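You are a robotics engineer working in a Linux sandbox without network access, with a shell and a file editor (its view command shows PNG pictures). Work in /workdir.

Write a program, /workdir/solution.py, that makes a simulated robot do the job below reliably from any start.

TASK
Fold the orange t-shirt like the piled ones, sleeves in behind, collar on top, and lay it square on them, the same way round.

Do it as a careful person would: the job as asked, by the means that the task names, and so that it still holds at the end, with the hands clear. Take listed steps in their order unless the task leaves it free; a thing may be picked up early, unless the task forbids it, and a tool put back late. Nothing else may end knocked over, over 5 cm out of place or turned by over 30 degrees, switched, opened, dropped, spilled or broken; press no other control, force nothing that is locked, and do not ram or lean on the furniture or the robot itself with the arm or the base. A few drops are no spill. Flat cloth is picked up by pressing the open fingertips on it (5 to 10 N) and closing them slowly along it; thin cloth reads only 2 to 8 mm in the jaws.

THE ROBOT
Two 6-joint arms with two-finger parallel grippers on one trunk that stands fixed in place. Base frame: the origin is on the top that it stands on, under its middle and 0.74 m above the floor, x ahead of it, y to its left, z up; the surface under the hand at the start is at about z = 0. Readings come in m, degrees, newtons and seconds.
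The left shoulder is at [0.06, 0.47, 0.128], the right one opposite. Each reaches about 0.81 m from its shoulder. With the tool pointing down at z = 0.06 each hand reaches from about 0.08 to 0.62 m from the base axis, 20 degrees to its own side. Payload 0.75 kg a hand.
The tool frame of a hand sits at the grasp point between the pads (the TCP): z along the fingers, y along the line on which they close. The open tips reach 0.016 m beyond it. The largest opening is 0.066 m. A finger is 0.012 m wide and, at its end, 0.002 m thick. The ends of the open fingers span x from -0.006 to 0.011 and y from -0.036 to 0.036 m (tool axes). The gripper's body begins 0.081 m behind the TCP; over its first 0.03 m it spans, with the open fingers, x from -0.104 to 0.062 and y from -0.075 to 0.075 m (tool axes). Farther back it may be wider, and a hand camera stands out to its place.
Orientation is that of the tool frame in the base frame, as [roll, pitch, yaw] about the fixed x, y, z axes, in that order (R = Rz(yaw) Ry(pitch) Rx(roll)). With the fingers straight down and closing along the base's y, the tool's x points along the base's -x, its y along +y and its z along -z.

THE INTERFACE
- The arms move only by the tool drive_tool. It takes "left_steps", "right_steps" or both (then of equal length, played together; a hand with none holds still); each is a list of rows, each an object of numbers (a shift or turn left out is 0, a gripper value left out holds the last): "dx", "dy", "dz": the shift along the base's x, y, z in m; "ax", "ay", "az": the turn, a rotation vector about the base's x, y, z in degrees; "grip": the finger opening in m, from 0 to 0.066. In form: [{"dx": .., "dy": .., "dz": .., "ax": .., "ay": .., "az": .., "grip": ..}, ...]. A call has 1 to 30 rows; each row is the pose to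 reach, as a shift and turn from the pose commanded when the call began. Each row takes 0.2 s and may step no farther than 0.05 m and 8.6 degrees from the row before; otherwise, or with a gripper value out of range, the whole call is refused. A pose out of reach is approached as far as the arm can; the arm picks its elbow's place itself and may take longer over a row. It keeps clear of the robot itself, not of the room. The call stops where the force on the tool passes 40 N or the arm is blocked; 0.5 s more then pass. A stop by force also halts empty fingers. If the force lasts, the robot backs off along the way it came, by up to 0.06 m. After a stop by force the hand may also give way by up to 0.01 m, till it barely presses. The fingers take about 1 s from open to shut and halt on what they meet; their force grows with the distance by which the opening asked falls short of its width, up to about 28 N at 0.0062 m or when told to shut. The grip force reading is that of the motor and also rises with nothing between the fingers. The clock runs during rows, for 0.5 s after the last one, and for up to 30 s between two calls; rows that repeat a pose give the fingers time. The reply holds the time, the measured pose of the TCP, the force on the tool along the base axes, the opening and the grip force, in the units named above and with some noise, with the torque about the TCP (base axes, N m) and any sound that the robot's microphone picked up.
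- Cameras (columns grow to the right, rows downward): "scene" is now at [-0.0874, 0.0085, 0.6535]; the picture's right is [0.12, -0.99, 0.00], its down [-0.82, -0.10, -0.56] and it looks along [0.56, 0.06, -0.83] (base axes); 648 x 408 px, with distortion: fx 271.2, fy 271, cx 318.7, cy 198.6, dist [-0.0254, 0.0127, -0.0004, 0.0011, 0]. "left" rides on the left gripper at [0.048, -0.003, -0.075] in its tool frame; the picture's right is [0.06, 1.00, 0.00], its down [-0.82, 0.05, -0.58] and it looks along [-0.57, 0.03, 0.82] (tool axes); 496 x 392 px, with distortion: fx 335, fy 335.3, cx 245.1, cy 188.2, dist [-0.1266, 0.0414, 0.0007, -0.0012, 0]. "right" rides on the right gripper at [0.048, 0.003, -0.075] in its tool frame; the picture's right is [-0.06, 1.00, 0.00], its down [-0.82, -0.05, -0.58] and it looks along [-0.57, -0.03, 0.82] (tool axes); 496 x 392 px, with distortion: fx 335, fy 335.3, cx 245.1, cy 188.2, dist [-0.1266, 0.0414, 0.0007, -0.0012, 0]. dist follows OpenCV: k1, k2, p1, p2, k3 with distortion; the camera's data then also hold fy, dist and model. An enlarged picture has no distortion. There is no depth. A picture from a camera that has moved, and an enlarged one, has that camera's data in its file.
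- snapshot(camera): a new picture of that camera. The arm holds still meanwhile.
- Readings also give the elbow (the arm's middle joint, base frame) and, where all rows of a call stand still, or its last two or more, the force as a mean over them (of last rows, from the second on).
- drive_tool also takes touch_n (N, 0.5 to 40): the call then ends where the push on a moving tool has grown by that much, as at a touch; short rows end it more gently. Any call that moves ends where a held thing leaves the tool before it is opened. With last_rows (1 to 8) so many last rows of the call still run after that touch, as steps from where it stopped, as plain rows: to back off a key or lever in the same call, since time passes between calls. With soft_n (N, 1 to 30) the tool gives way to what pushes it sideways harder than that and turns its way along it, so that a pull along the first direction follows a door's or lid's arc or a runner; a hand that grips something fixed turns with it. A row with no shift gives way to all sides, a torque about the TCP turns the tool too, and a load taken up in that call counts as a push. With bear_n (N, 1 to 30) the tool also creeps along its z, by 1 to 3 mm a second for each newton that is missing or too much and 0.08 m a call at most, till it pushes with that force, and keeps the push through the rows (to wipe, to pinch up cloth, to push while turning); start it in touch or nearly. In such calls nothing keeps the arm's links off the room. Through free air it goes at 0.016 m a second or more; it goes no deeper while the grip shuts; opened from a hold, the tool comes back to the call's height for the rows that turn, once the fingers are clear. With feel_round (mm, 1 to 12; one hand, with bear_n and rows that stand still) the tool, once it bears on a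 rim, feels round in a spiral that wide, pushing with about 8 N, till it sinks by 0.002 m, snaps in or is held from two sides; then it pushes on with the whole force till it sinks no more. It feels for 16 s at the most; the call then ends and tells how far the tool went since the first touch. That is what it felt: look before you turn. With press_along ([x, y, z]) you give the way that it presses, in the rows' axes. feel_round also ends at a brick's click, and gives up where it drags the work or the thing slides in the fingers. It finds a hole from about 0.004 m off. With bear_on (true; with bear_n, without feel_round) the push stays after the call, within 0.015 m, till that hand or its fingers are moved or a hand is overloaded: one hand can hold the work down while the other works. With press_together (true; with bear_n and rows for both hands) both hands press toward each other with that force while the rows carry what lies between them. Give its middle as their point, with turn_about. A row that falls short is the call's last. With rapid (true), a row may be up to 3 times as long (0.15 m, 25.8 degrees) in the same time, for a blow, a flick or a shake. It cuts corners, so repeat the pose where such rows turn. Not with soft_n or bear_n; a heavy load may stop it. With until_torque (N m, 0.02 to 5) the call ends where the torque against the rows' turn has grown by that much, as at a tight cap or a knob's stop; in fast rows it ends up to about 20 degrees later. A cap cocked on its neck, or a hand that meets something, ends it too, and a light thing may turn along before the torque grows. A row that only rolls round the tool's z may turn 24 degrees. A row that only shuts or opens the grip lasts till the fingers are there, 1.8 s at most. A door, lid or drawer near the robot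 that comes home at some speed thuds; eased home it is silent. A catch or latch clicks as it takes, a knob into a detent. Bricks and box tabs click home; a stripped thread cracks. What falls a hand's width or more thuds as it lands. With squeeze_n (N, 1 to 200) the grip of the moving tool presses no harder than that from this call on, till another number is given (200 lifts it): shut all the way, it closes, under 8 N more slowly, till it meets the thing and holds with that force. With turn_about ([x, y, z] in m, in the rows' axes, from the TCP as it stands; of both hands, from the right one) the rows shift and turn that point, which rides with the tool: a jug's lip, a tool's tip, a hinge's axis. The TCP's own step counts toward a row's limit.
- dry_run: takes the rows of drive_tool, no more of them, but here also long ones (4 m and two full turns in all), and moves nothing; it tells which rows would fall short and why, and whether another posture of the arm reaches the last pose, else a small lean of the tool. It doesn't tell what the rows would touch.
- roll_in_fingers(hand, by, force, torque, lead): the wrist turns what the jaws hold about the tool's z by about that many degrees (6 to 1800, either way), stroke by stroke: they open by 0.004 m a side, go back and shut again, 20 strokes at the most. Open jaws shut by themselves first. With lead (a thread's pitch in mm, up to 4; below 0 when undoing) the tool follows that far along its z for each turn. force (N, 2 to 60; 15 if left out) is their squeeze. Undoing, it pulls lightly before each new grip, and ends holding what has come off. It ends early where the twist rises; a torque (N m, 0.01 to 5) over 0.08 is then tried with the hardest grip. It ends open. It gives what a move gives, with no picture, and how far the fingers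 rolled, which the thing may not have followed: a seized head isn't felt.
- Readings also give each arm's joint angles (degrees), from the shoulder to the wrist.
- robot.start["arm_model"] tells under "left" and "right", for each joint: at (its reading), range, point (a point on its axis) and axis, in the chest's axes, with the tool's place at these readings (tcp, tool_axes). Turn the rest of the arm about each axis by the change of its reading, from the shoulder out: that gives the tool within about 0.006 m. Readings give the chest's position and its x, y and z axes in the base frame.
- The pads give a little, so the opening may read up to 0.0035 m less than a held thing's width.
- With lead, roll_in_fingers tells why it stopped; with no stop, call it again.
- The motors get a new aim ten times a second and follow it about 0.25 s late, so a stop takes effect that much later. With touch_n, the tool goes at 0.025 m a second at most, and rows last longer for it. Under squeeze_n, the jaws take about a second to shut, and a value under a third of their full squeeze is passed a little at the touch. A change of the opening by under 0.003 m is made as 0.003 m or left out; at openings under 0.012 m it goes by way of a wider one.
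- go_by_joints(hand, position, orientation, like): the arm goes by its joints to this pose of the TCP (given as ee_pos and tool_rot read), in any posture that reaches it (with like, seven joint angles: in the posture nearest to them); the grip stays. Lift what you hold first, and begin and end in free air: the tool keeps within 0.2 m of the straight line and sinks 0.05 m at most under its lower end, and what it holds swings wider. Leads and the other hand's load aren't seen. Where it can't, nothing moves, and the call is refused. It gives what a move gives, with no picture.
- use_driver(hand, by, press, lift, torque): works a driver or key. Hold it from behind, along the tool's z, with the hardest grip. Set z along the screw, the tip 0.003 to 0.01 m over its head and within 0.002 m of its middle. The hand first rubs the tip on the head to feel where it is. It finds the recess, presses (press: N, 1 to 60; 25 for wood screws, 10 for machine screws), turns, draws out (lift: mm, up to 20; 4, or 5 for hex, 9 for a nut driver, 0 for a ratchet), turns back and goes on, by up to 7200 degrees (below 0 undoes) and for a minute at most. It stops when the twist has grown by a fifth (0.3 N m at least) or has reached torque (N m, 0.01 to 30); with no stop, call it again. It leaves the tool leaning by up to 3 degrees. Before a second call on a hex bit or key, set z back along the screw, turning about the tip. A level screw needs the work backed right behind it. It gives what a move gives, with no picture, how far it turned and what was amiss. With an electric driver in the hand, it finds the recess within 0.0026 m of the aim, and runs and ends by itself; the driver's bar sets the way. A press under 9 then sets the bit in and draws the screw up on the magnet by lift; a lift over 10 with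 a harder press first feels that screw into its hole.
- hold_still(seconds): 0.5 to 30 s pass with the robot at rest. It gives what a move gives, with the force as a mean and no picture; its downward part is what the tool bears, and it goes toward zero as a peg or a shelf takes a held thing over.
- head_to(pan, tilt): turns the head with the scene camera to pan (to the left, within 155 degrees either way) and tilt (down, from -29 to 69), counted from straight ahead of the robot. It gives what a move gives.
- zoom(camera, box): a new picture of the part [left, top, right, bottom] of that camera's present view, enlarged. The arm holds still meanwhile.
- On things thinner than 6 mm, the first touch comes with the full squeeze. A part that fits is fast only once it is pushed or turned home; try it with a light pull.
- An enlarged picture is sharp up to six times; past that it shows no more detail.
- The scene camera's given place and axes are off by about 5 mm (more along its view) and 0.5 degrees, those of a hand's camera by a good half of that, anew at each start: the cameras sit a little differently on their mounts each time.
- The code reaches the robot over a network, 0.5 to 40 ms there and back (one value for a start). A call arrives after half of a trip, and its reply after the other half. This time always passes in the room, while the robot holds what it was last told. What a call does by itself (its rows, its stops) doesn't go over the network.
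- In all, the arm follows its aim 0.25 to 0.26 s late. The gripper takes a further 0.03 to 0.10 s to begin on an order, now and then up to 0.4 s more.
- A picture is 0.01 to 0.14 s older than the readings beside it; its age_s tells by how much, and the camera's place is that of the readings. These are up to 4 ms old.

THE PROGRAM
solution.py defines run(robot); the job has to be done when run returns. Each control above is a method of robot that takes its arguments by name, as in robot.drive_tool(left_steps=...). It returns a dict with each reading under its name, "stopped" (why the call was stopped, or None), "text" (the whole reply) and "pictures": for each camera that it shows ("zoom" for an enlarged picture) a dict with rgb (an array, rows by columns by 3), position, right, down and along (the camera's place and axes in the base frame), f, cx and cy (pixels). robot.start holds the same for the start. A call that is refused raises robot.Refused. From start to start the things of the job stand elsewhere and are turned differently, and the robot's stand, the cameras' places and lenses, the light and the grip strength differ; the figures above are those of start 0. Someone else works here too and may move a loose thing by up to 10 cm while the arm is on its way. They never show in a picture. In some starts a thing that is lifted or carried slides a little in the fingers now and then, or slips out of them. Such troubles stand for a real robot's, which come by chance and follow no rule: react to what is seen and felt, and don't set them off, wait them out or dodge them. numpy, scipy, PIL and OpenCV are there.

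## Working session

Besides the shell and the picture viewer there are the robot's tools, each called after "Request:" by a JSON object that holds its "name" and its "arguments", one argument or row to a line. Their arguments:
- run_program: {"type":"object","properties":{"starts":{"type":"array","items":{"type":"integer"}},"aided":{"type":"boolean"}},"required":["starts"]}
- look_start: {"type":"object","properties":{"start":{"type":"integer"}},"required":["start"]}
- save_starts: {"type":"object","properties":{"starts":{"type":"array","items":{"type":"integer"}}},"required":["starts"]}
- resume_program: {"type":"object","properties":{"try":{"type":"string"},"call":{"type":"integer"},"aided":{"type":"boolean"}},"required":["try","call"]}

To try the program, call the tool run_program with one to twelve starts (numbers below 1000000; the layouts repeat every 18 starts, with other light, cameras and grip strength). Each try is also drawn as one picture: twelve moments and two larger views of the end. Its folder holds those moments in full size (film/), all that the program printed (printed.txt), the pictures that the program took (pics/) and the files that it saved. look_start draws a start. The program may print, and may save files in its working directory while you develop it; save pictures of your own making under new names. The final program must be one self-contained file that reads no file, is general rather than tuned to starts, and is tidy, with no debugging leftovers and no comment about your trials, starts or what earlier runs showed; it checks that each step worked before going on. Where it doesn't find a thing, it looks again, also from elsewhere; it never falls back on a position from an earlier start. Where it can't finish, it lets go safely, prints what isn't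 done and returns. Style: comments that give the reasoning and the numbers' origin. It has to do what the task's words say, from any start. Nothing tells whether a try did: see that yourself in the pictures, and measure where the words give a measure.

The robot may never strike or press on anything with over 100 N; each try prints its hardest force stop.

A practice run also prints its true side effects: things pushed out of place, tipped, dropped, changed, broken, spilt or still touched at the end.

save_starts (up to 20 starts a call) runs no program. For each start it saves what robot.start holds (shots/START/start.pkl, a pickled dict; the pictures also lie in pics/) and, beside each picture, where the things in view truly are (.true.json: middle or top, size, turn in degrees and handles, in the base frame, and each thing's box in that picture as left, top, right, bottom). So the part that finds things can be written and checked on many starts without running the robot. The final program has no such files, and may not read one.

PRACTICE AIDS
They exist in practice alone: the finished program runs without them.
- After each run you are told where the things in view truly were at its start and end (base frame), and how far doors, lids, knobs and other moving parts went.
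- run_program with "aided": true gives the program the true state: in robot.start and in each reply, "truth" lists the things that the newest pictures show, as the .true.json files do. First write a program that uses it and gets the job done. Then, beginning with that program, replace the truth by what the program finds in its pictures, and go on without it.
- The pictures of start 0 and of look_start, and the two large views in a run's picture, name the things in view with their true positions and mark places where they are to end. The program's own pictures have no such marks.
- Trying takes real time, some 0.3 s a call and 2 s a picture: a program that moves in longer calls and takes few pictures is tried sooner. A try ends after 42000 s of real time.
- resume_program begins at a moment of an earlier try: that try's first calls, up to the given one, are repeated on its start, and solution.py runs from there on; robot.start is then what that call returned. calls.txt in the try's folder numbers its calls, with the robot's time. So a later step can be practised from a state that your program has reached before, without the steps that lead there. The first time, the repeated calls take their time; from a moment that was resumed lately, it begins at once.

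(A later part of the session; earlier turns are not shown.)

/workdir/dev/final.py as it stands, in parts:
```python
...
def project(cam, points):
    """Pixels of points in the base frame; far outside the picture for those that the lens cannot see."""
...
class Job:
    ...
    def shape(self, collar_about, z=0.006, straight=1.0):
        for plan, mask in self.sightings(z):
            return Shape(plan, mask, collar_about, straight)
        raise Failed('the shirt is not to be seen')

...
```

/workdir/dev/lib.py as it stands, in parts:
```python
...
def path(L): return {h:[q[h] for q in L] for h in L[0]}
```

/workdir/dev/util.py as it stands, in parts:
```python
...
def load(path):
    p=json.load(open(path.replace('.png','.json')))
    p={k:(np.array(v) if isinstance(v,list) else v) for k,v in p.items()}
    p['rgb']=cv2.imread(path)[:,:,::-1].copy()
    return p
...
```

View /workdir/view/s.png

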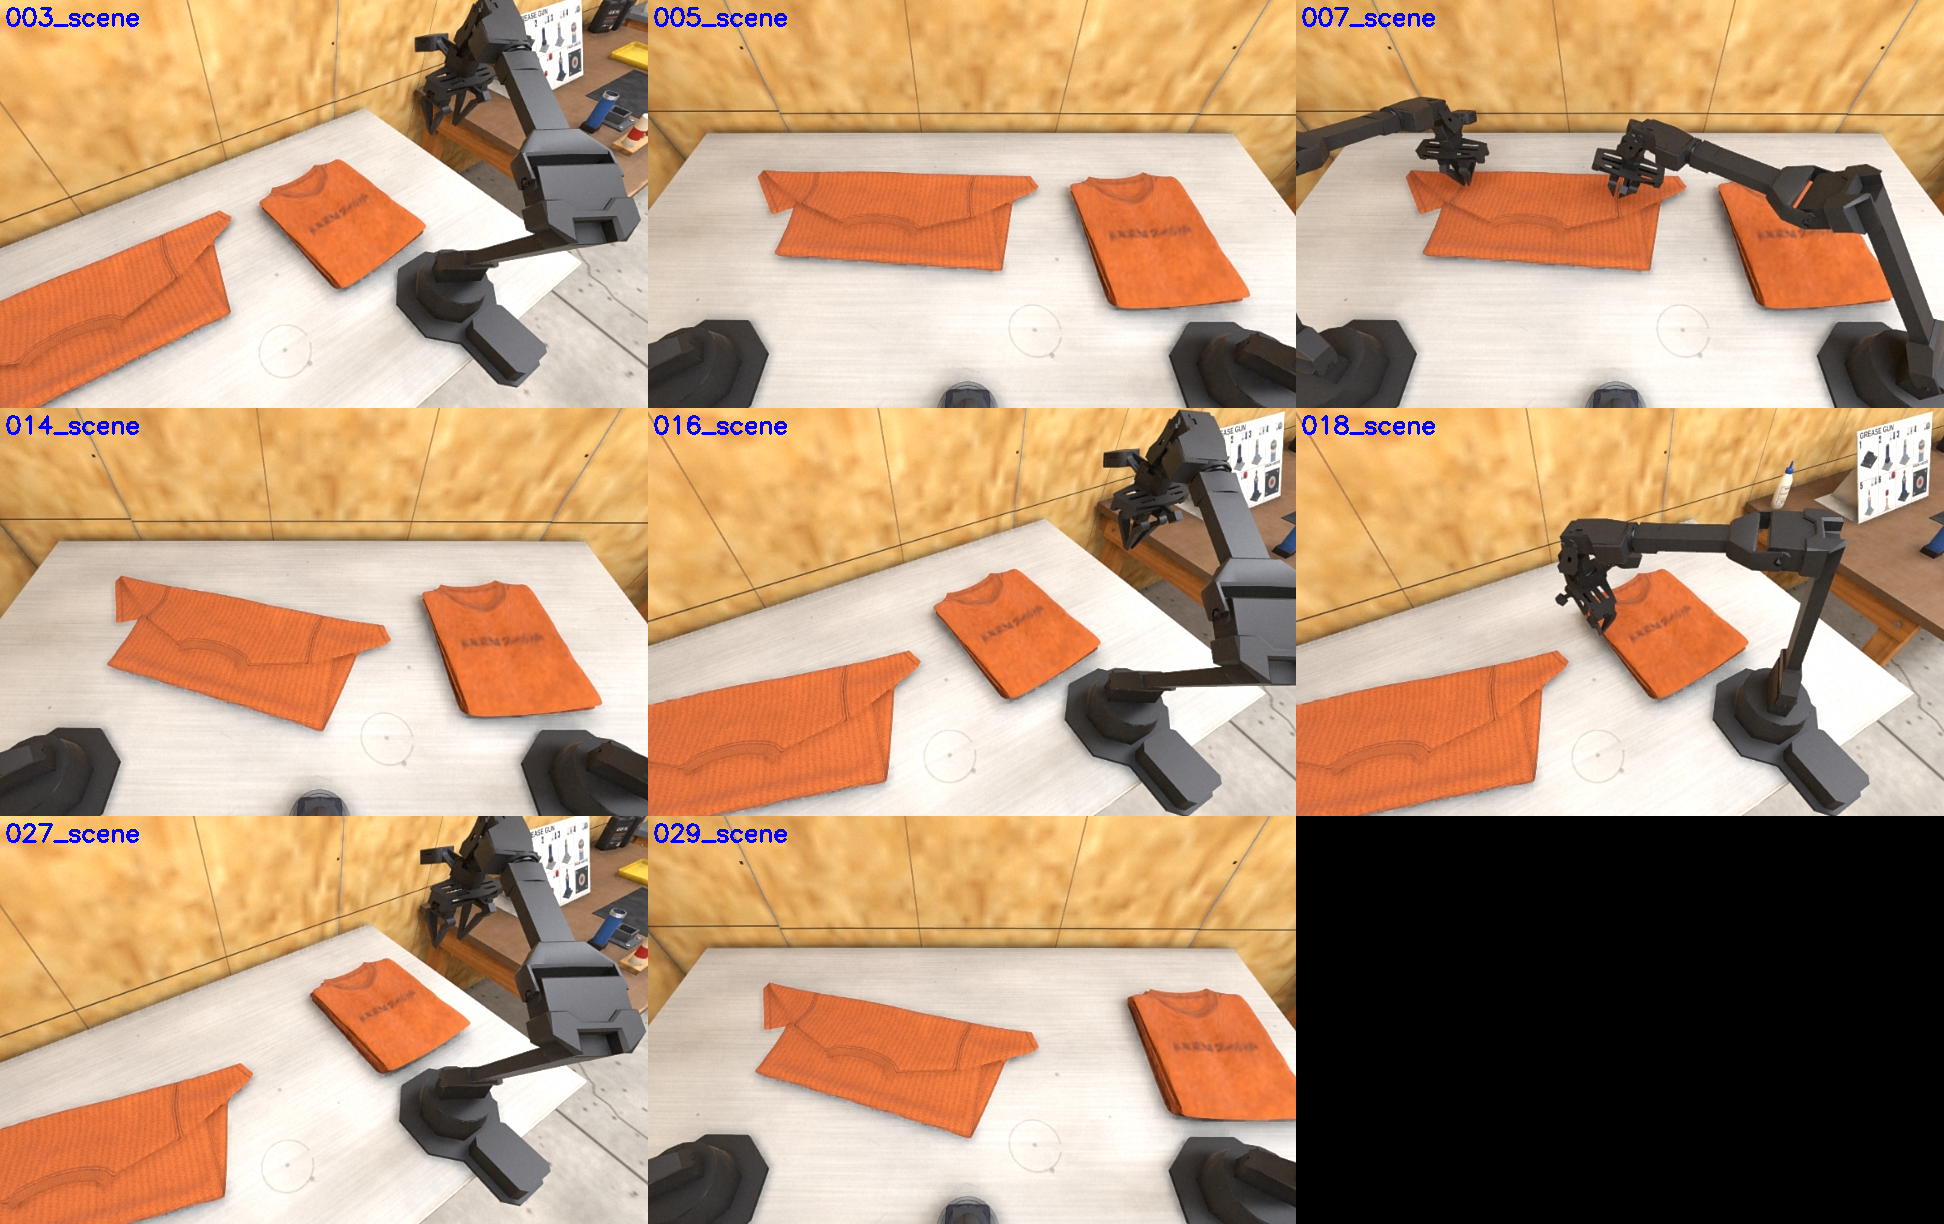

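```bash
cd /workdir; cat dev/all.py; cat dev/pk.py; ls runs/033_start157/pics/*.png | xargs -n1 basename | tr '\n' ' '; echo; ls runs/033_start151/pics/*.png | xargs -n1 basename | tr '\n' ' '; mkdir -p /workdir/runs_notrun; mv runs/033_start148 runs/033_start155 runs_notrun/; timeout 300 python dev/pk.py 033
```

```text
import sys,glob,cv2,numpy as np
# all.py RUNDIR [cols] [from] [to]: every picture of a try
fs=[f for f in sorted(glob.glob('/workdir/runs/'+sys.argv[1]+'/pics/*.png'))]
cols=int(sys.argv[2]) if len(sys.argv)>2 else 3
if len(sys.argv)>3: fs=fs[int(sys.argv[3]):int(sys.argv[4])]
ims=[]
for f in fs:
    im=cv2.imread(f); s=min(620/im.shape[1],460/im.shape[0]); im=cv2.resize(im,None,fx=s,fy=s,interpolation=cv2.INTER_AREA if s<1 else cv2.INTER_CUBIC)
    o=np.zeros((460,620,3),np.uint8); o[:im.shape[0],:im.shape[1]]=im[:460,:620]; cv2.putText(o,f.split('/')[-1],(5,20),0,0.6,(255,255,0),2); ims.append(o)
while len(ims)%cols: ims.append(np.zeros_like(ims[0]))
cv2.imwrite('/workdir/view/'+(sys.argv[5] if len(sys.argv)>5 else 'a')+'.png',np.vstack([np.hstack(ims[i:i+cols]) for i in range(0,len(ims),cols)]))
import sys,glob,re
sys.path.insert(0,'/workdir/dev')
from util import *
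import final as sol
# pk.py runno: the packet just before it is lifted, from above, with its measures
no=sys.argv[1]; ims=[]
for r in sorted(glob.glob(f'/workdir/runs/{no}_*'),key=lambda r:int(re.findall(r'start(\d+)',r)[0])):
    n=re.findall(r'start(\d+)',r)[0]
    fs=sorted(glob.glob(r+'/pics/*.png')); names=[f.split('_')[-1][:-4] for f in fs]
    end=names.index('zoom') if 'zoom' in names else len(names)
    j=max(i for i in range(end) if names[i:i+5]==['scene','scene','scene','left','right'])
    cam=load(fs[j+1]); plan=sol.Plan(cam,0.012)
    b=max(plan.blobs(),key=lambda b:plan.xy[b][:,1].mean())
    try: s=sol.Shape(plan,b,103,1.0)
    except Exception as e: print(n,e); continue
    y,lo,hi=s.profile(1); k=(y>s.collar[1]-0.11)&(y<s.collar[1]-0.05); k2=(y>s.foot+0.02)&(y<s.foot+0.08)
    print(n,'len %.3f'%s.length,'near %.3f far %.3f'%(s.collar[0]-np.median(lo[k]),np.median(hi[k])-s.collar[0]),'top w %.3f'%np.median(hi[k]-lo[k]),'foot w %.3f'%np.median(hi[k2]-lo[k2]),'frame',np.round(s.frame.origin,3),round(s.frame.angle,1))
    res=0.001; Yv,Xv=np.meshgrid(np.arange(0.22,-0.22,-res),np.arange(-0.2,0.2,res),indexing='ij')
    uv=np.nan_to_num(project(cam,np.dstack([s.frame.world(np.stack([Xv,Yv],-1)),np.full_like(Xv,0.012)])),nan=-10).astype(np.float32)
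    im=cv2.remap(cam['rgb'],uv[...,0],uv[...,1],cv2.INTER_CUBIC)[:,:,::-1].copy(); cv2.putText(im,n,(5,20),0,0.7,(255,0,0),2); ims.append(im)
while len(ims)%4: ims.append(np.zeros_like(ims[0]))
cv2.imwrite('/workdir/view/p.png',np.vstack([np.hstack(ims[i:i+4]) for i in range(0,len(ims),4)]))
000_left.png 000_right.png 000_scene.png 003_scene.png 005_scene.png 007_scene.png 014_scene.png 016_scene.png 018_scene.png 019_left.png 021_left.png 034_right.png 036_right.png 049_left.png 051_left.png 053_left.png 066_scene.png 073_scene.png 075_scene.png 082_scene.png 084_scene.png 086_scene.png 087_left.png 088_right.png 090_left.png 091_right.png 098_scene.png 105_scene.png 107_scene.png 116_scene.png 118_scene.png 120_scene.png 121_left.png 122_right.png 124_left.png 125_right.png 132_scene.png 134_left.png 135_right.png 143_scene.png 145_scene.png 152_scene.png 154_scene.png 156_scene.png 164_scene.png 166_scene.png 176_scene.png 178_scene.png 180_scene.png 182_scene.png 183_left.png 184_right.png 186_left.png 187_right.png 196_scene.png 199_left.png 200_right.png 202_zoom.png 211_zoom.png 213_scene.png 215_scene.png 229_scene.png 231_scene.png 239_scene.png 241_scene.png 248_scene.png 250_scene.png 257_scene.png 259_scene.png 266_scene.png 
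000_left.png 000_right.png 000_scene.png 003_scene.png 005_scene.png 007_scene.png 014_scene.png 016_scene.png 018_scene.png 019_left.png 021_left.png 034_left.png 036_left.png 050_right.png 052_right.png 066_left.png 068_left.png 070_left.png 083_scene.png 090_scene.png 092_scene.png 094_scene.png 095_left.png 096_right.png 098_left.png 099_right.png 106_scene.png 113_scene.png 115_scene.png 122_scene.png 124_scene.png 126_scene.png 127_left.png 128_right.png 130_left.png 131_right.png 139_scene.png 141_left.png 142_right.png 150_scene.png 152_scene.png 159_scene.png 161_scene.png 163_scene.png 172_scene.png 174_scene.png 182_scene.png 184_scene.png 186_scene.png 188_scene.png 189_left.png 190_right.png 192_left.png 193_right.png 200_scene.png 203_left.png 204_right.png 206_zoom.png 212_zoom.png 217_scene.png 219_scene.png 227_scene.png 229_scene.png 237_scene.png 239_scene.png 246_scene.png 149 len 0.347 near 0.136 far 0.142 top w 0.279 foot w 0.292 frame [0.308 0.249] 14.4
150 len 0.346 near 0.139 far 0.139 top w 0.278 foot w 0.301 frame [0.306 0.257] 12.1
151 len 0.348 near 0.140 far 0.134 top w 0.275 foot w 0.297 frame [0.307 0.258] 14.1
152 len 0.339 near 0.134 far 0.141 top w 0.275 foot w 0.286 frame [0.309 0.246] 13.1
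153 len 0.341 near 0.134 far 0.149 top w 0.283 foot w 0.297 frame [0.304 0.246] 13.9
154 len 0.345 near 0.144 far 0.143 top w 0.286 foot w 0.307 frame [0.306 0.249] 15.2
156 len 0.353 near 0.132 far 0.141 top w 0.274 foot w 0.292 frame [0.311 0.251] 13.9
157 len 0.349 near 0.138 far 0.135 top w 0.273 foot w 0.292 frame [0.311 0.256] 13.1
158 len 0.338 near 0.133 far 0.175 top w 0.309 foot w 0.292 frame [0.302 0.248] 14.4
159 len 0.346 near 0.143 far 0.136 top w 0.279 foot w 0.293 frame [0.308 0.252] 12.1
```

View /workdir/view/p.png

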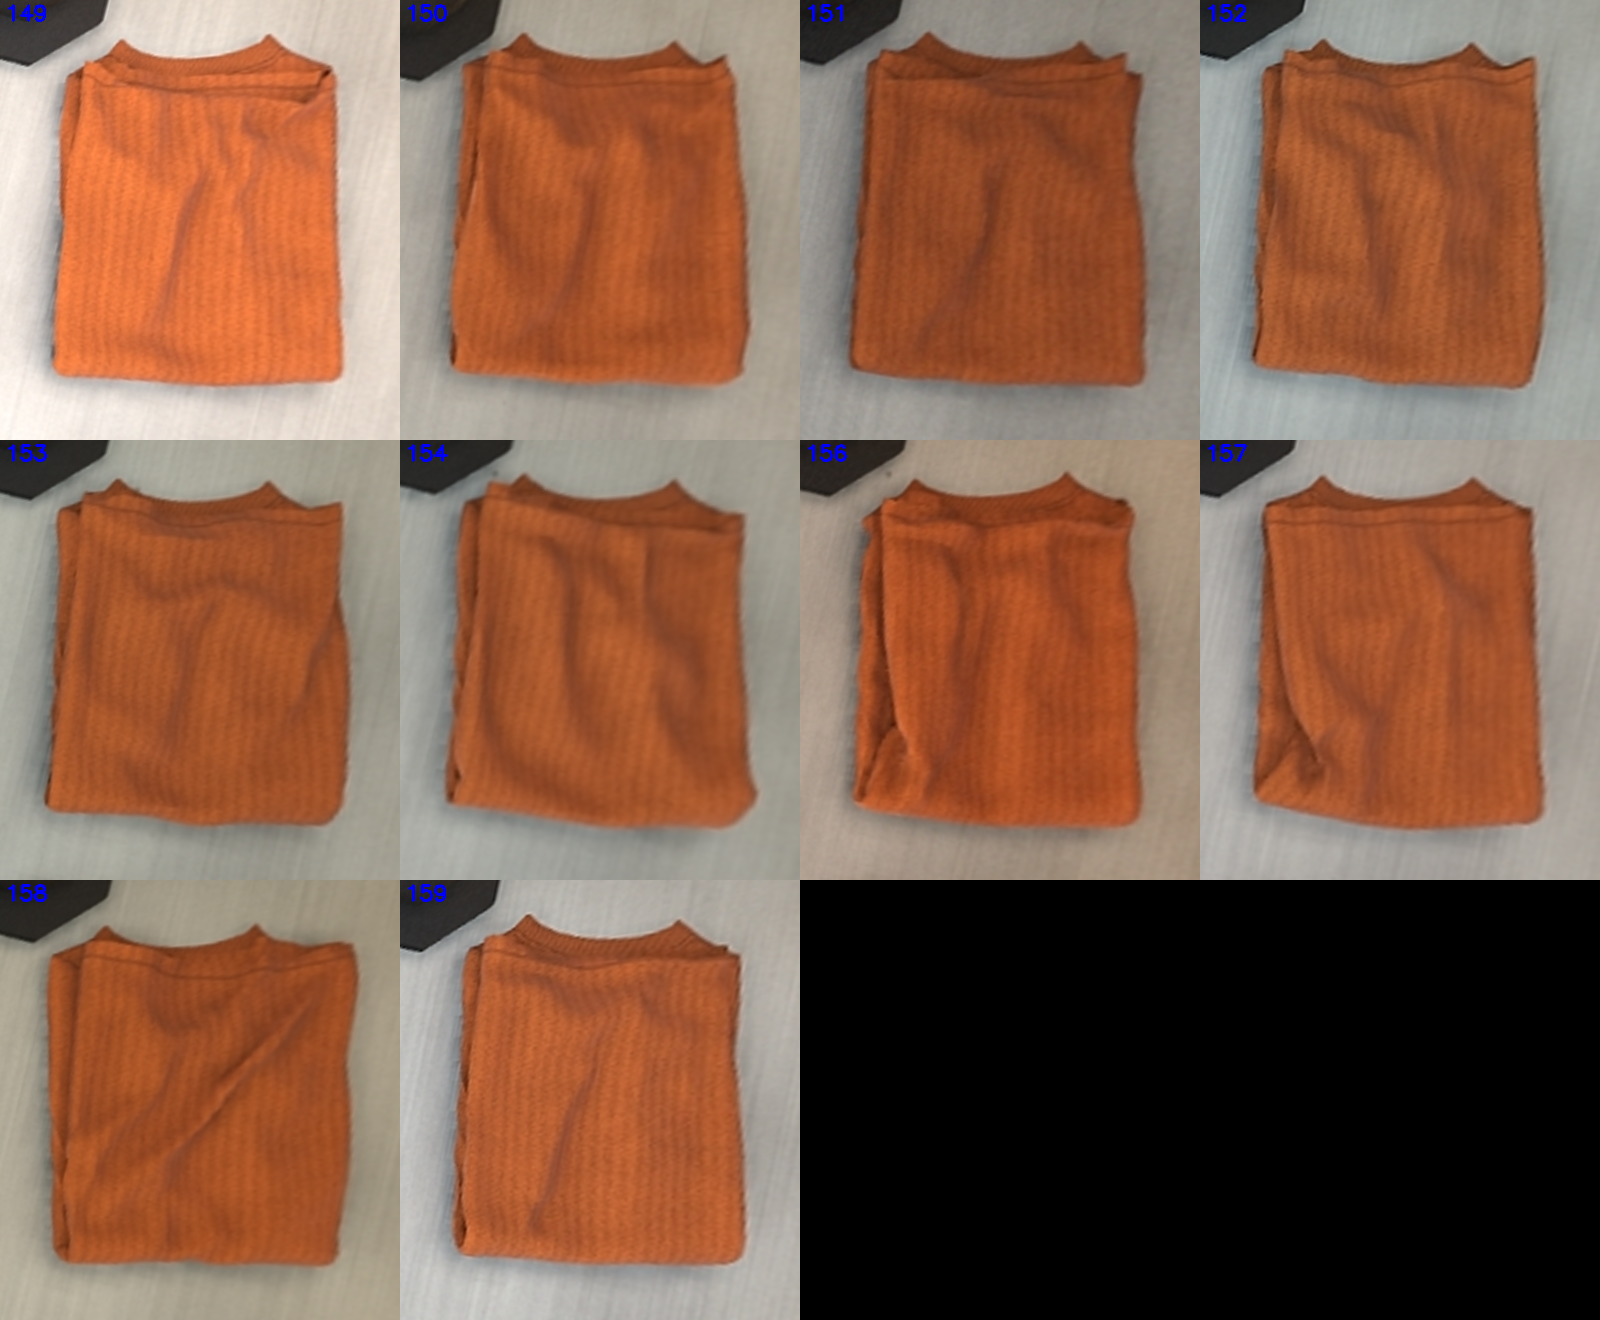

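```bash
cd /workdir; cat > dev/hv.py <<'E'
import sys,glob,re
sys.path.insert(0,'/workdir/dev')
from util import *
import final as sol
# hv.py runno starts: strip before halving, tow picture, packet
rows=[]
for n in sys.argv[2].split(','):
    r=f'/workdir/runs/{sys.argv[1]}_start{n}'
    fs=sorted(glob.glob(r+'/pics/*.png')); names=[f.split('_')[-1][:-4] for f in fs]
    j=max(i for i in range(len(fs)) if names[i:i+8]==['left','right','left','right','scene','left','right','scene'] and 'zoom' not in names[:i])
    ims=[]
    for i,box in ((j-2,(0,130,400,330)),(j+4,(40,60,440,330)),(j+7,(0,130,300,330))):
        im=cv2.imread(fs[i])[box[1]:box[3],box[0]:box[2]]; s=380/im.shape[0]; im=cv2.resize(im,None,fx=s,fy=s,interpolation=cv2.INTER_CUBIC)[:380]
        cv2.putText(im,n+' '+fs[i].split('/')[-1][:3],(5,20),0,0.7,(255,0,0),2); ims.append(im)
    rows.append(np.hstack(ims))
cv2.imwrite('/workdir/view/h.png',np.vstack(rows))
E
python dev/hv.py 033 156,157,158,159,152
```

```text
(no output)
```

View /workdir/view/h.png

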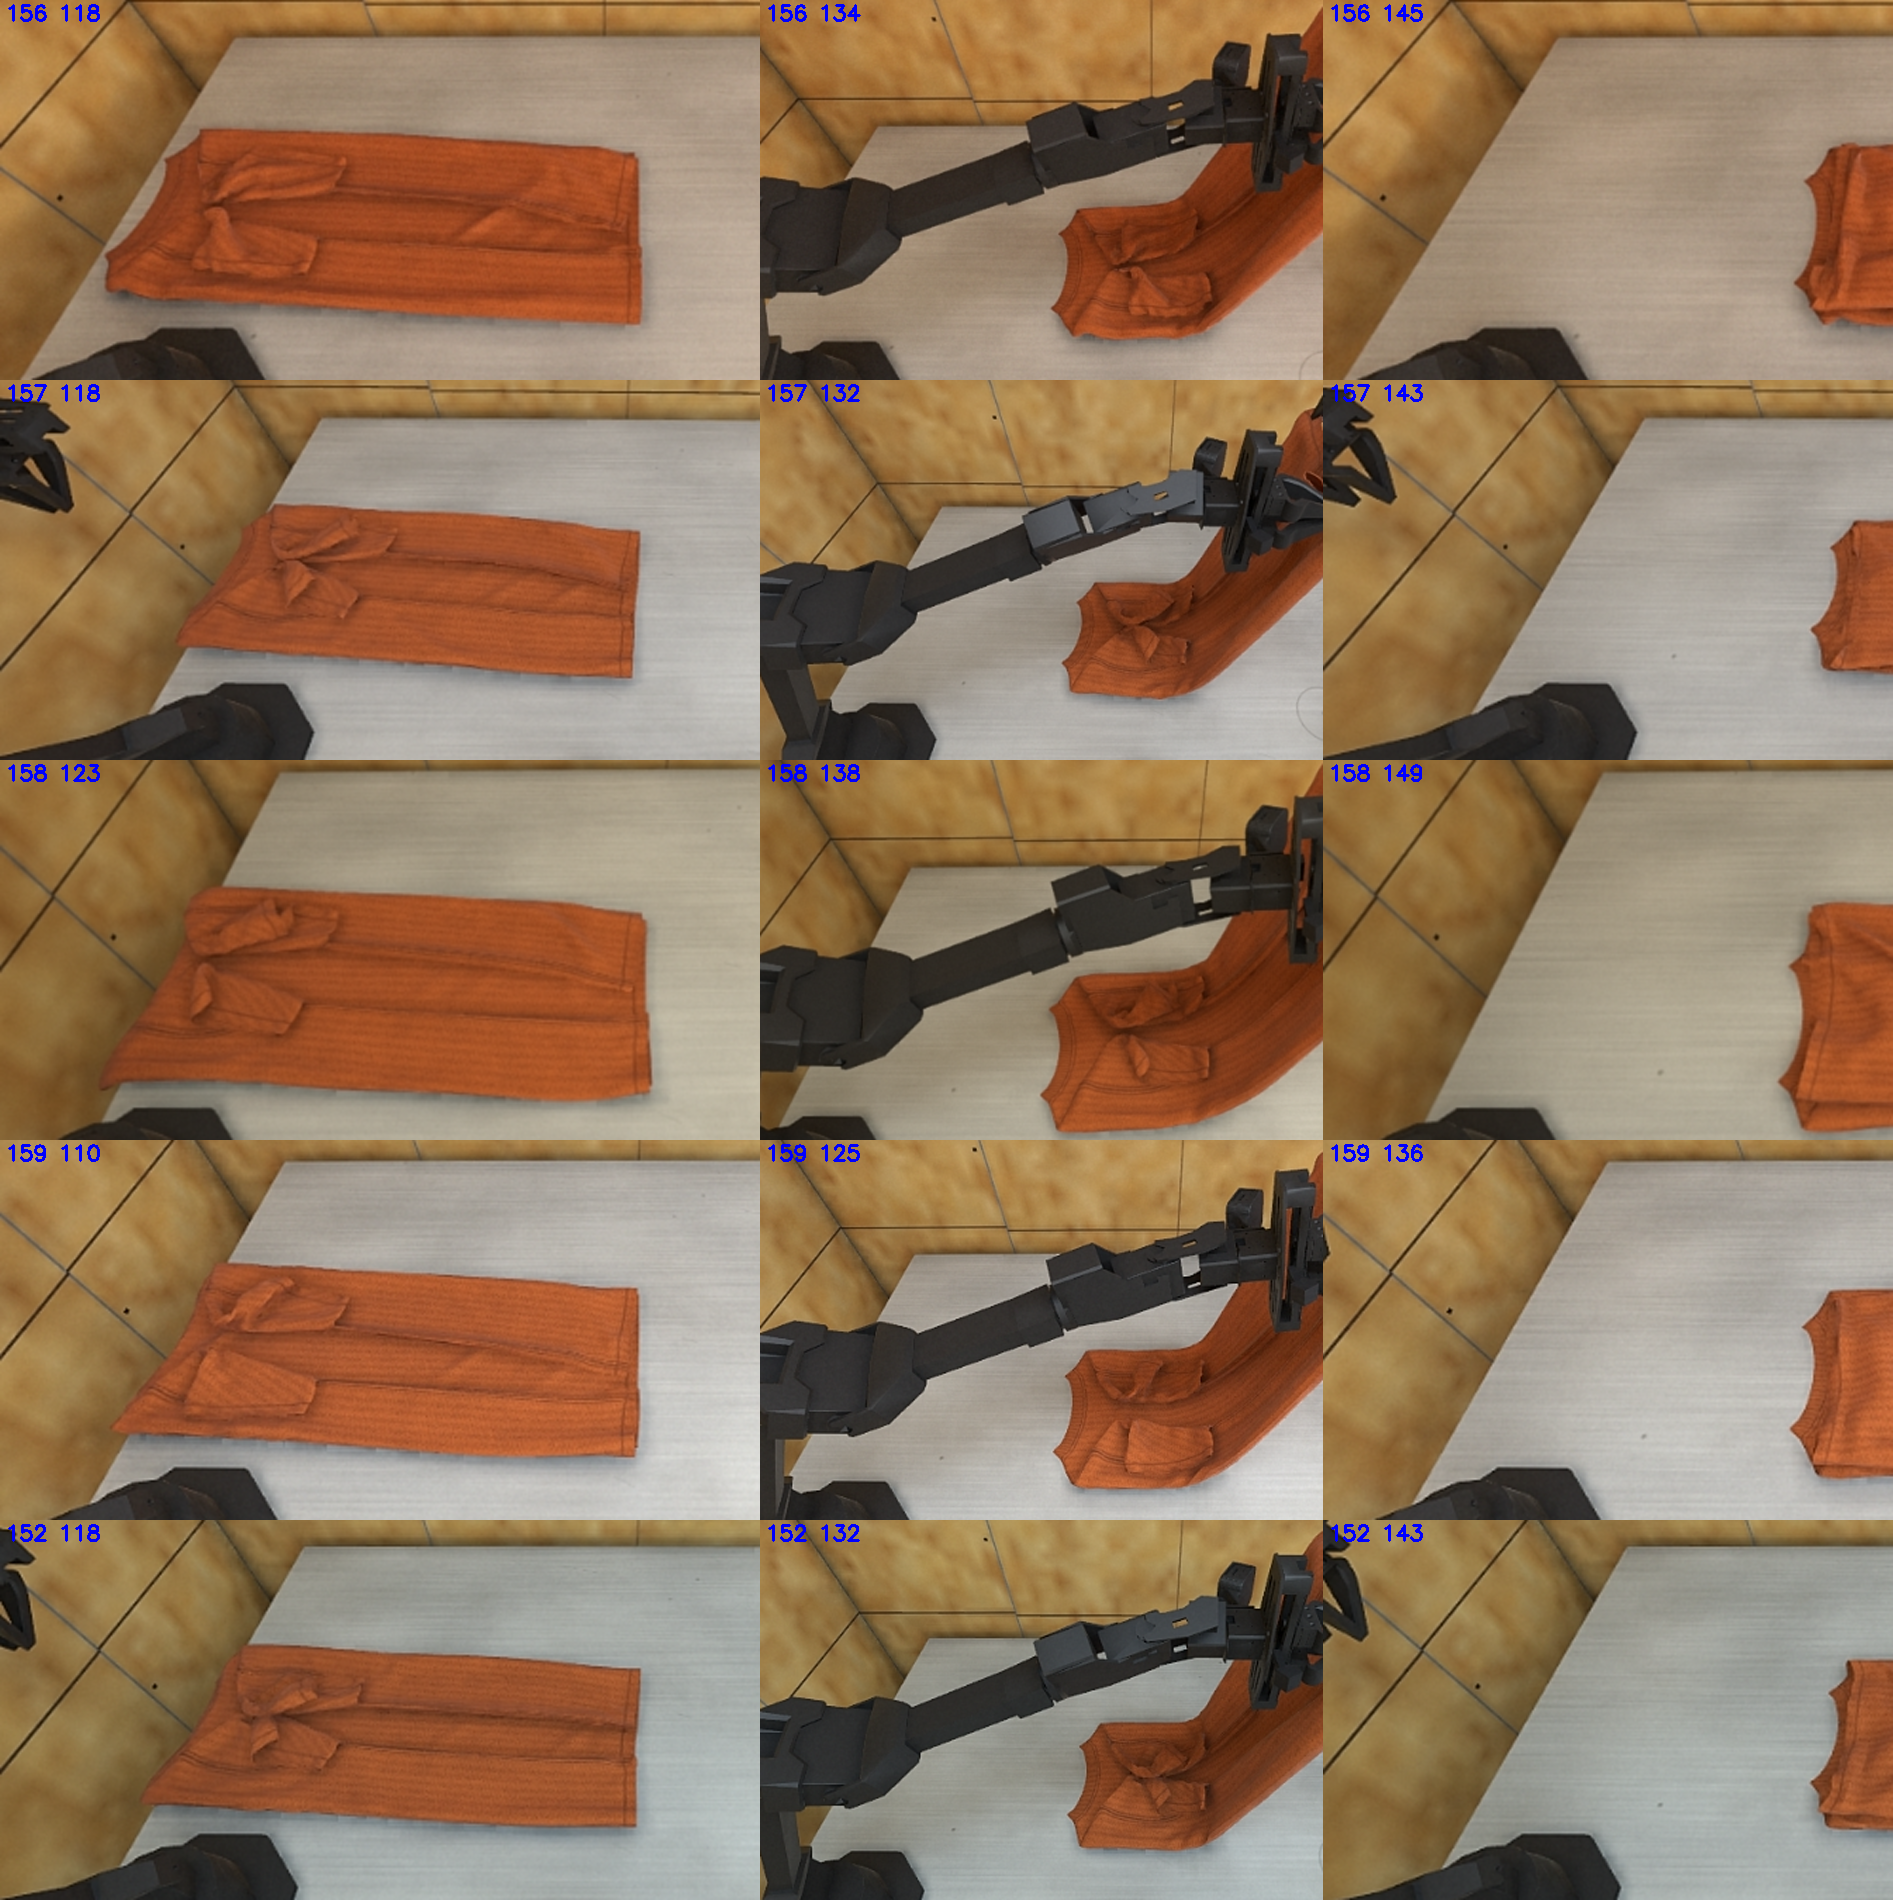

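```bash
cd /workdir; cat > dev/hv2.py <<'E'
import sys,glob,re
sys.path.insert(0,'/workdir/dev')
from util import *
import final as sol
# hv2.py runno starts: hand views at the hem grip and the packet just after halving
rows=[]
for n in sys.argv[2].split(','):
    r=f'/workdir/runs/{sys.argv[1]}_start{n}'
    fs=sorted(glob.glob(r+'/pics/*.png')); names=[f.split('_')[-1][:-4] for f in fs]
    j=max(i for i in range(len(fs)) if names[i:i+8]==['left','right','left','right','scene','left','right','scene'] and 'zoom' not in names[:i])
    ims=[]
    for i in (j+2,j+5,j+6):
        im=cv2.imread(fs[i]); s=330/im.shape[0]; im=cv2.resize(im,None,fx=s,fy=s,interpolation=cv2.INTER_AREA)[:330]
        cv2.putText(im,n+' '+fs[i].split('/')[-1][:-4],(5,20),0,0.7,(255,0,0),2); ims.append(im)
    cam=load(fs[j+7]); c=project(cam,np.array([0.3,0.0,0.01])).astype(int)
    im=cv2.imread(fs[j+7])[c[1]-60:c[1]+70,c[0]-110:c[0]+100]; s=330/im.shape[0]; ims.append(cv2.resize(im,None,fx=s,fy=s,interpolation=cv2.INTER_CUBIC)[:330])
    rows.append(np.hstack(ims))
cv2.imwrite('/workdir/view/h.png',np.vstack(rows))
E
python dev/hv2.py 033 156,157,158,159,152; ls runs/033_start157/film; grep -n "" runs/033_start157/calls.txt | sed -n 112,135p
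```

```text
00_0s.png
01_29s.png
02_71s.png
03_100s.png
04_134s.png
05_178s.png
06_200s.png
07_235s.png
08_260s.png
09_293s.png
10_313s.png
11_339s.png
112:112 140.8 s drive_tool
113:113 141.8 s drive_tool
114:114 143.1 s drive_tool
115:115 144.4 s drive_tool
116:116 147.7 s drive_tool
117:117 147.7 s snapshot
118:118 151.9 s drive_tool
119:119 151.9 s snapshot
120:120 152.0 s snapshot
121:121 153.1 s drive_tool
122:122 158.6 s drive_tool
123:123 159.5 s drive_tool
124:124 160.4 s drive_tool
125:125 164.1 s drive_tool
126:126 165.1 s head_to
127:127 165.1 s snapshot
128:128 168.4 s drive_tool
129:129 168.4 s snapshot
130:130 169.5 s drive_tool
131:131 171.2 s drive_tool
132:132 174.1 s drive_tool
133:133 178.2 s drive_tool
134:134 179.2 s head_to
135:135 179.2 s snapshot
```

View /workdir/view/h.png

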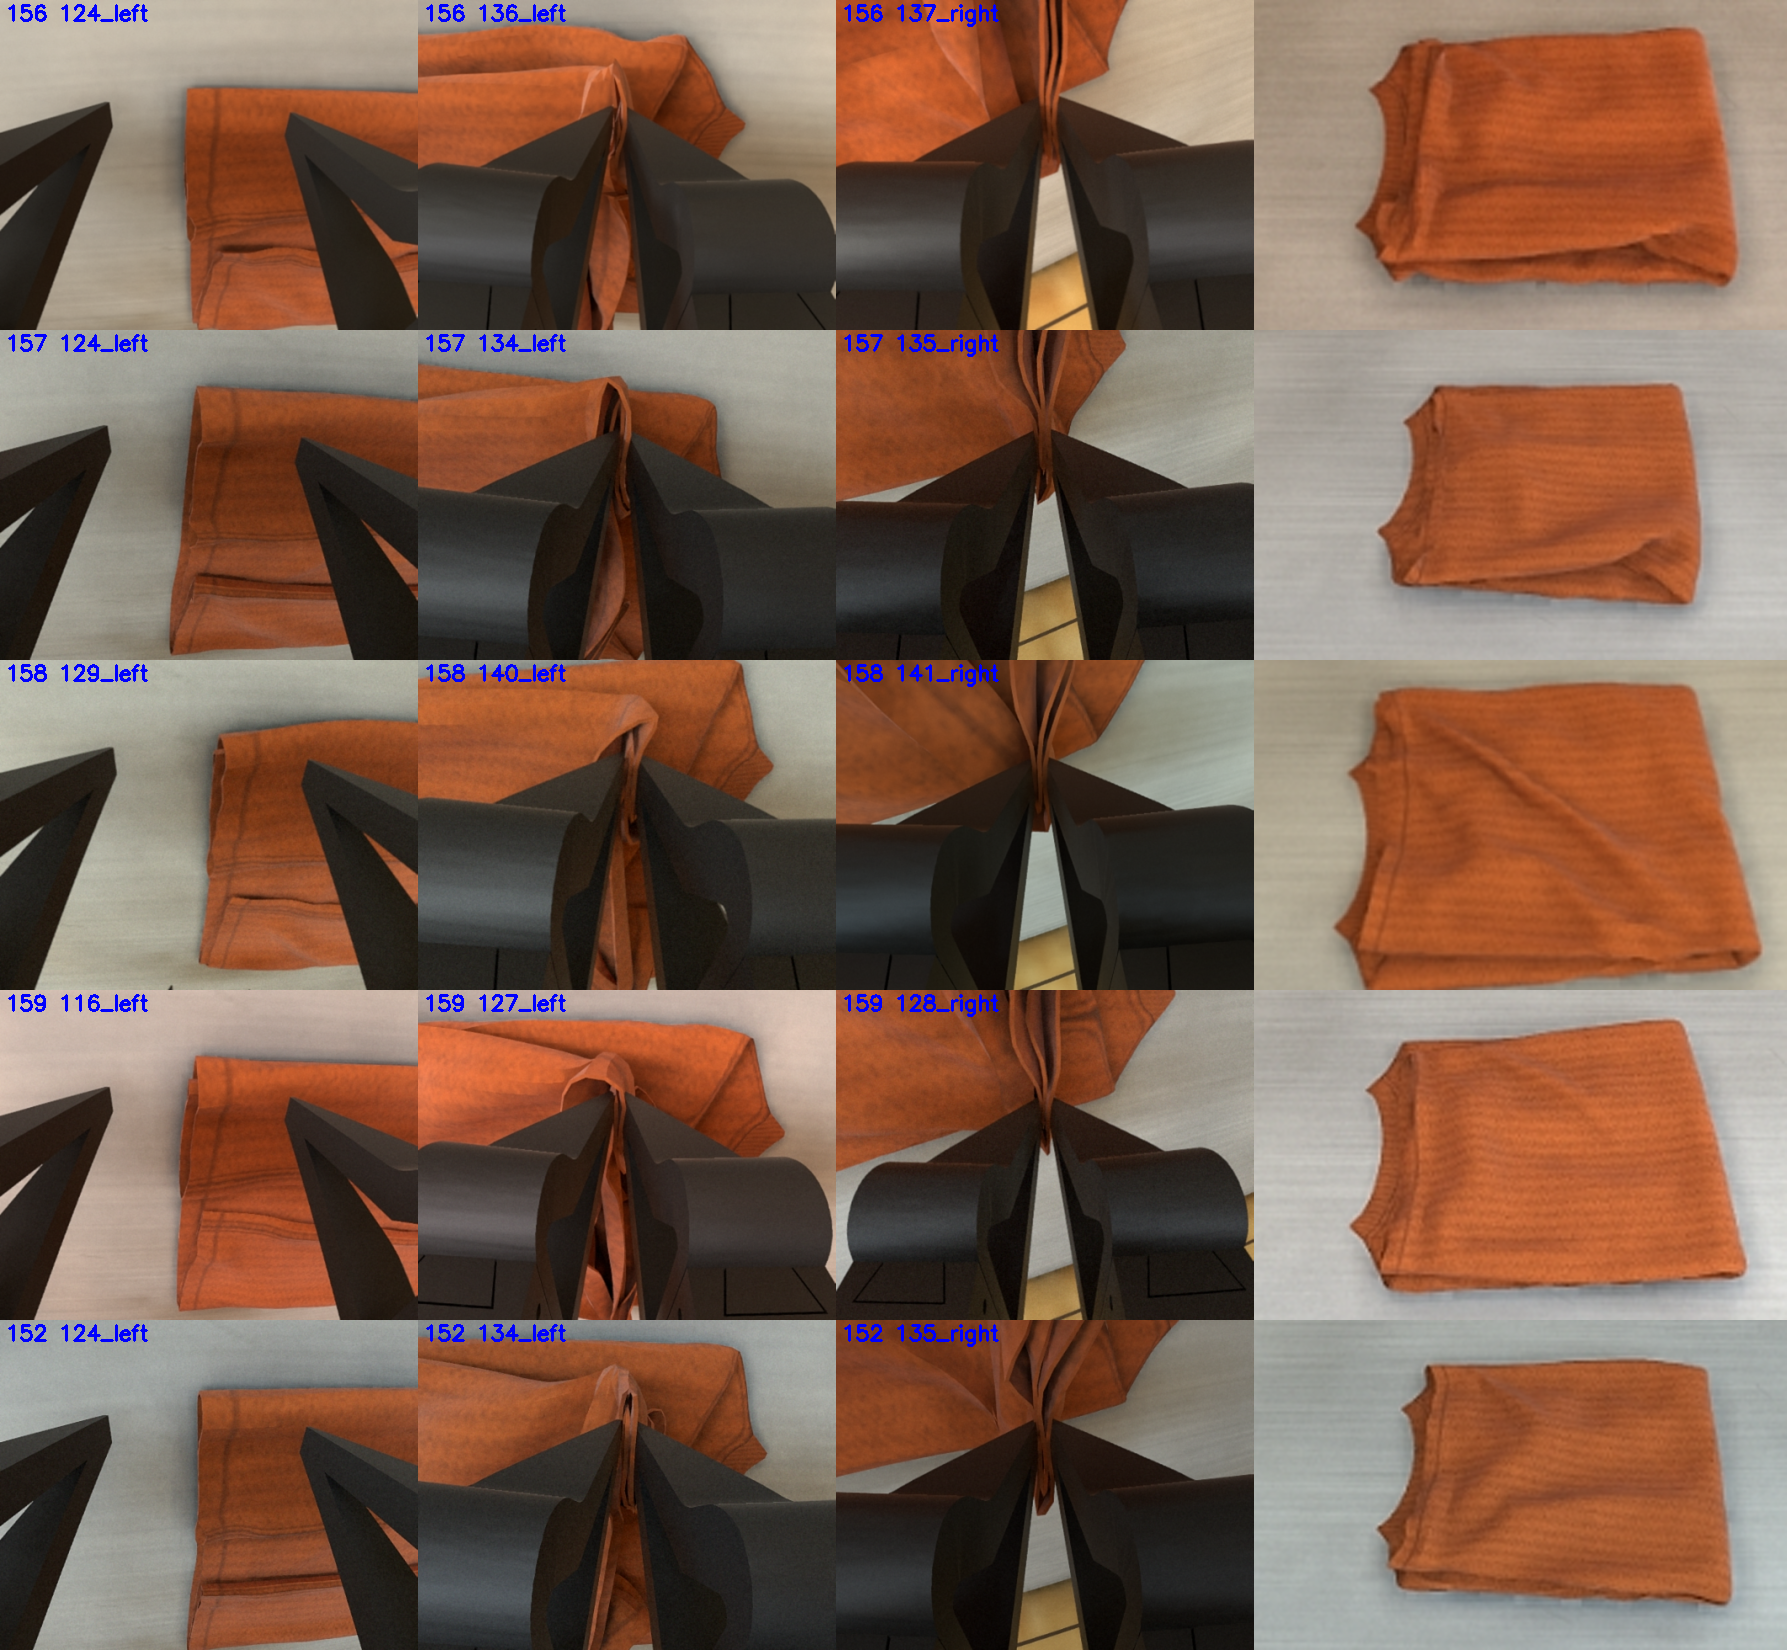

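```bash
cd /workdir; for r in runs/033_* runs_notrun/*; do f=$(ls $r/pics/*.png | head -1); l=$(ls $r/pics/*.png | tail -1); echo $r $(date -r $f +%T) $(date -r $l +%T) $(basename $l); done; for r in runs/026* runs/027* runs/028* runs/029* ; do f=$(ls $r/pics/*.png | head -1); l=$(ls $r/pics/*.png | tail -1); echo $r $(date -r $r/solution.py +%T) $(date -r $f +%T) $(date -r $l +%T) $(basename $l); done; for n in 132_scene 143_scene 182_scene 211_zoom; do date -r runs/033_start157/pics/$n.png +%T; done; nproc; ls dev | tr '\n' ' '
```

```text
runs/033_start149 00:00:00 00:00:00 294_scene.png
runs/033_start150 00:00:00 00:00:00 237_scene.png
runs/033_start151 00:00:00 00:00:00 246_scene.png
runs/033_start152 00:00:00 00:00:00 234_scene.png
runs/033_start153 00:00:00 00:00:00 240_scene.png
runs/033_start154 00:00:00 00:00:00 235_scene.png
runs/033_start156 00:00:00 00:00:00 243_scene.png
runs/033_start157 00:00:00 00:00:00 266_scene.png
runs/033_start158 00:00:00 00:00:00 234_scene.png
runs/033_start159 00:00:00 00:00:00 221_scene.png
runs_notrun/033_start148 00:00:00 00:00:00 075_scene.png
runs_notrun/033_start155 00:00:00 00:00:00 093_scene.png
runs/026_start144 13:11:19 00:00:00 00:00:00 219_zoom.png
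runs/027_start139 14:21:17 00:00:00 00:00:00 220_zoom.png
runs/028_start139 15:24:39 00:00:00 00:00:00 223_zoom.png
runs/029_start144 15:32:37 00:00:00 00:00:00 222_zoom.png
00:00:00
00:00:00
00:00:00
00:00:00
2
__pycache__ after.py all.py apex.py bite.py bite2.py bite3.py endr.py endv.py ev.py feas.py fin.py final.py final_021.py final_022.py final_025.py final_033.py flap.py grid.py hangv.py held.py home.py hv.py hv2.py judge.py laid.py lib.py loosev.py marg.py marg2.py mock.py mont.py own.py part1.py part2.py part3.py ph.py piles.py pk.py pred.py pushes.py relay.py res_a.py res_b.py res_c.py res_d.py res_e.py rig.py rp.py rs.py rs2.py seen.py seg0.py seg1.py seq.py sheet.py shift.py sizes.py skew.py slv.py sol.py sol_007.py sol_008.py sol_009.py sol_010.py sol_012.py sol_014.py sol_015.py sol_016.py sol_017.py sol_018.py sol_019.py sol_020.py sol_common.py st.py t1.py t2.py t3.py t4.py t5.py t6.py t7.py tilts.py tipcal.py tipcal2.py tipy.py tops.py topv.py tr021.txt tr022.txt tr025.txt tr033.txt truth.py tw.py util.py wrap_010.py wrap_012.py wrap_013.py wrap_014.py wrap_015.py wrap_016.py wrap_017.py wrap_018.py wrap_019.py wrap_020.py 
```

```bash
cd /workdir; ls runs_notrun/033_start148/pics/*.png | xargs -n1 basename | tr '\n' ' '; echo; ls runs_notrun/033_start155/pics/*.png | xargs -n1 basename | tr '\n' ' '; python - <<'E'
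import glob,cv2,numpy as np
rows=[]
for n in (148,155):
    fs=sorted(glob.glob(f'/workdir/runs_notrun/033_start{n}/pics/*.png'))[-4:]
    ims=[]
    for f in fs:
        im=cv2.resize(cv2.imread(f),(460,300)); cv2.putText(im,f'{n} '+f.split('/')[-1],(5,20),0,0.6,(255,0,0),2); ims.append(im)
    rows.append(np.hstack(ims))
cv2.imwrite('/workdir/view/h.png',np.vstack(rows))
E
cat dev/pushes.py | head -40; cat dev/home.py | head -30
```

```text
000_left.png 000_right.png 000_scene.png 003_scene.png 005_scene.png 007_scene.png 014_scene.png 016_scene.png 018_scene.png 019_left.png 021_left.png 042_right.png 044_right.png 058_left.png 060_left.png 062_left.png 075_scene.png 
000_left.png 000_right.png 000_scene.png 003_scene.png 005_scene.png 007_scene.png 015_scene.png 017_scene.png 019_scene.png 020_left.png 022_left.png 035_right.png 037_right.png 051_left.png 053_left.png 056_left.png 070_scene.png 077_scene.png 079_scene.png 081_scene.png 082_left.png 083_right.png 085_left.png 086_right.png 093_scene.png import sys,glob,re,numpy as np
F=r'Frame\(\[\s*(\S+)\s+(\S+)\s*\], (\S+)\)'
for r in sorted(glob.glob(f'/workdir/runs/{sys.argv[1]}_*'),key=lambda r:int(re.findall(r'start(\d+)',r)[0])):
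    pile=None; pend=None; placed=False; stop=''
    for l in open(r+'/log.txt'):
        if l.startswith('PLACED'): placed=True
        m=re.match('pile '+F+r' (\S+) top '+F+' (.*)',l)
        if m:
            new=np.array([float(v) for v in m.groups()[:3]]); tr=eval(m[8]) if m[8].strip() else []
            if pend:
                h,L,b,exp=pend; e=new-exp
                print(r.split('start')[1].rjust(3),'P' if placed else ' ',h[0],f'L {L:+.2f} b {b:+.1f} from {pile[0]:.3f} {pile[1]:+.3f} {pile[2]:+5.1f} dth exp {exp[2]-pile[2]:+5.1f} got {new[2]-pile[2]:+5.1f} err xy {e[0]:+.3f} {e[1]:+.3f} th {e[2]:+5.1f}',stop, f'| true {[(round(t[0][0]-new[0],3),round(t[0][1]-new[1],3),round(t[1]-new[2])) for t in tr]}')
                pend=None
            pile=new; stop=''
        m=re.match(r'  shove (\w+) (\S+) (\S+) to '+F,l)
        if m: pend=(m[1],float(m[2]),float(m[3]),np.array([float(v) for v in m.groups()[3:]]))
        if 'stopped in' in l: stop='STOP'
    print()
import sys,glob,re,ast,numpy as np
for no in sys.argv[1:]:
  for r in sorted(glob.glob(f'/workdir/runs/{no}_*'),key=lambda r:int(re.findall(r'start(\d+)',r)[0])):
    L=[l for l in open(r+'/log.txt') if l.startswith('pile')]
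    g=lambda l:(np.array([float(x) for x in re.findall(r'-?\d+\.\d*',l)[:3]]),ast.literal_eval(l[l.rindex(') [')+2:]))
    (f0,t0),(f1,t1)=g(L[0]),g(L[-1])
    print(re.findall(r'start(.*)',r)[0],'fit err start',np.round((f0[:2]-t0[0][0])*1000),'end',np.round((f1[:2]-t1[0][0])*1000) if t1 else '','seen',np.round((f1-f0)[:2]*1000),'true',[(np.round(np.subtract(b[0],a[0])*1000).tolist(),round(np.linalg.norm(np.subtract(b[0],a[0]))*1000),b[1]-a[1]) for a,b in zip(t0,t1)])
```

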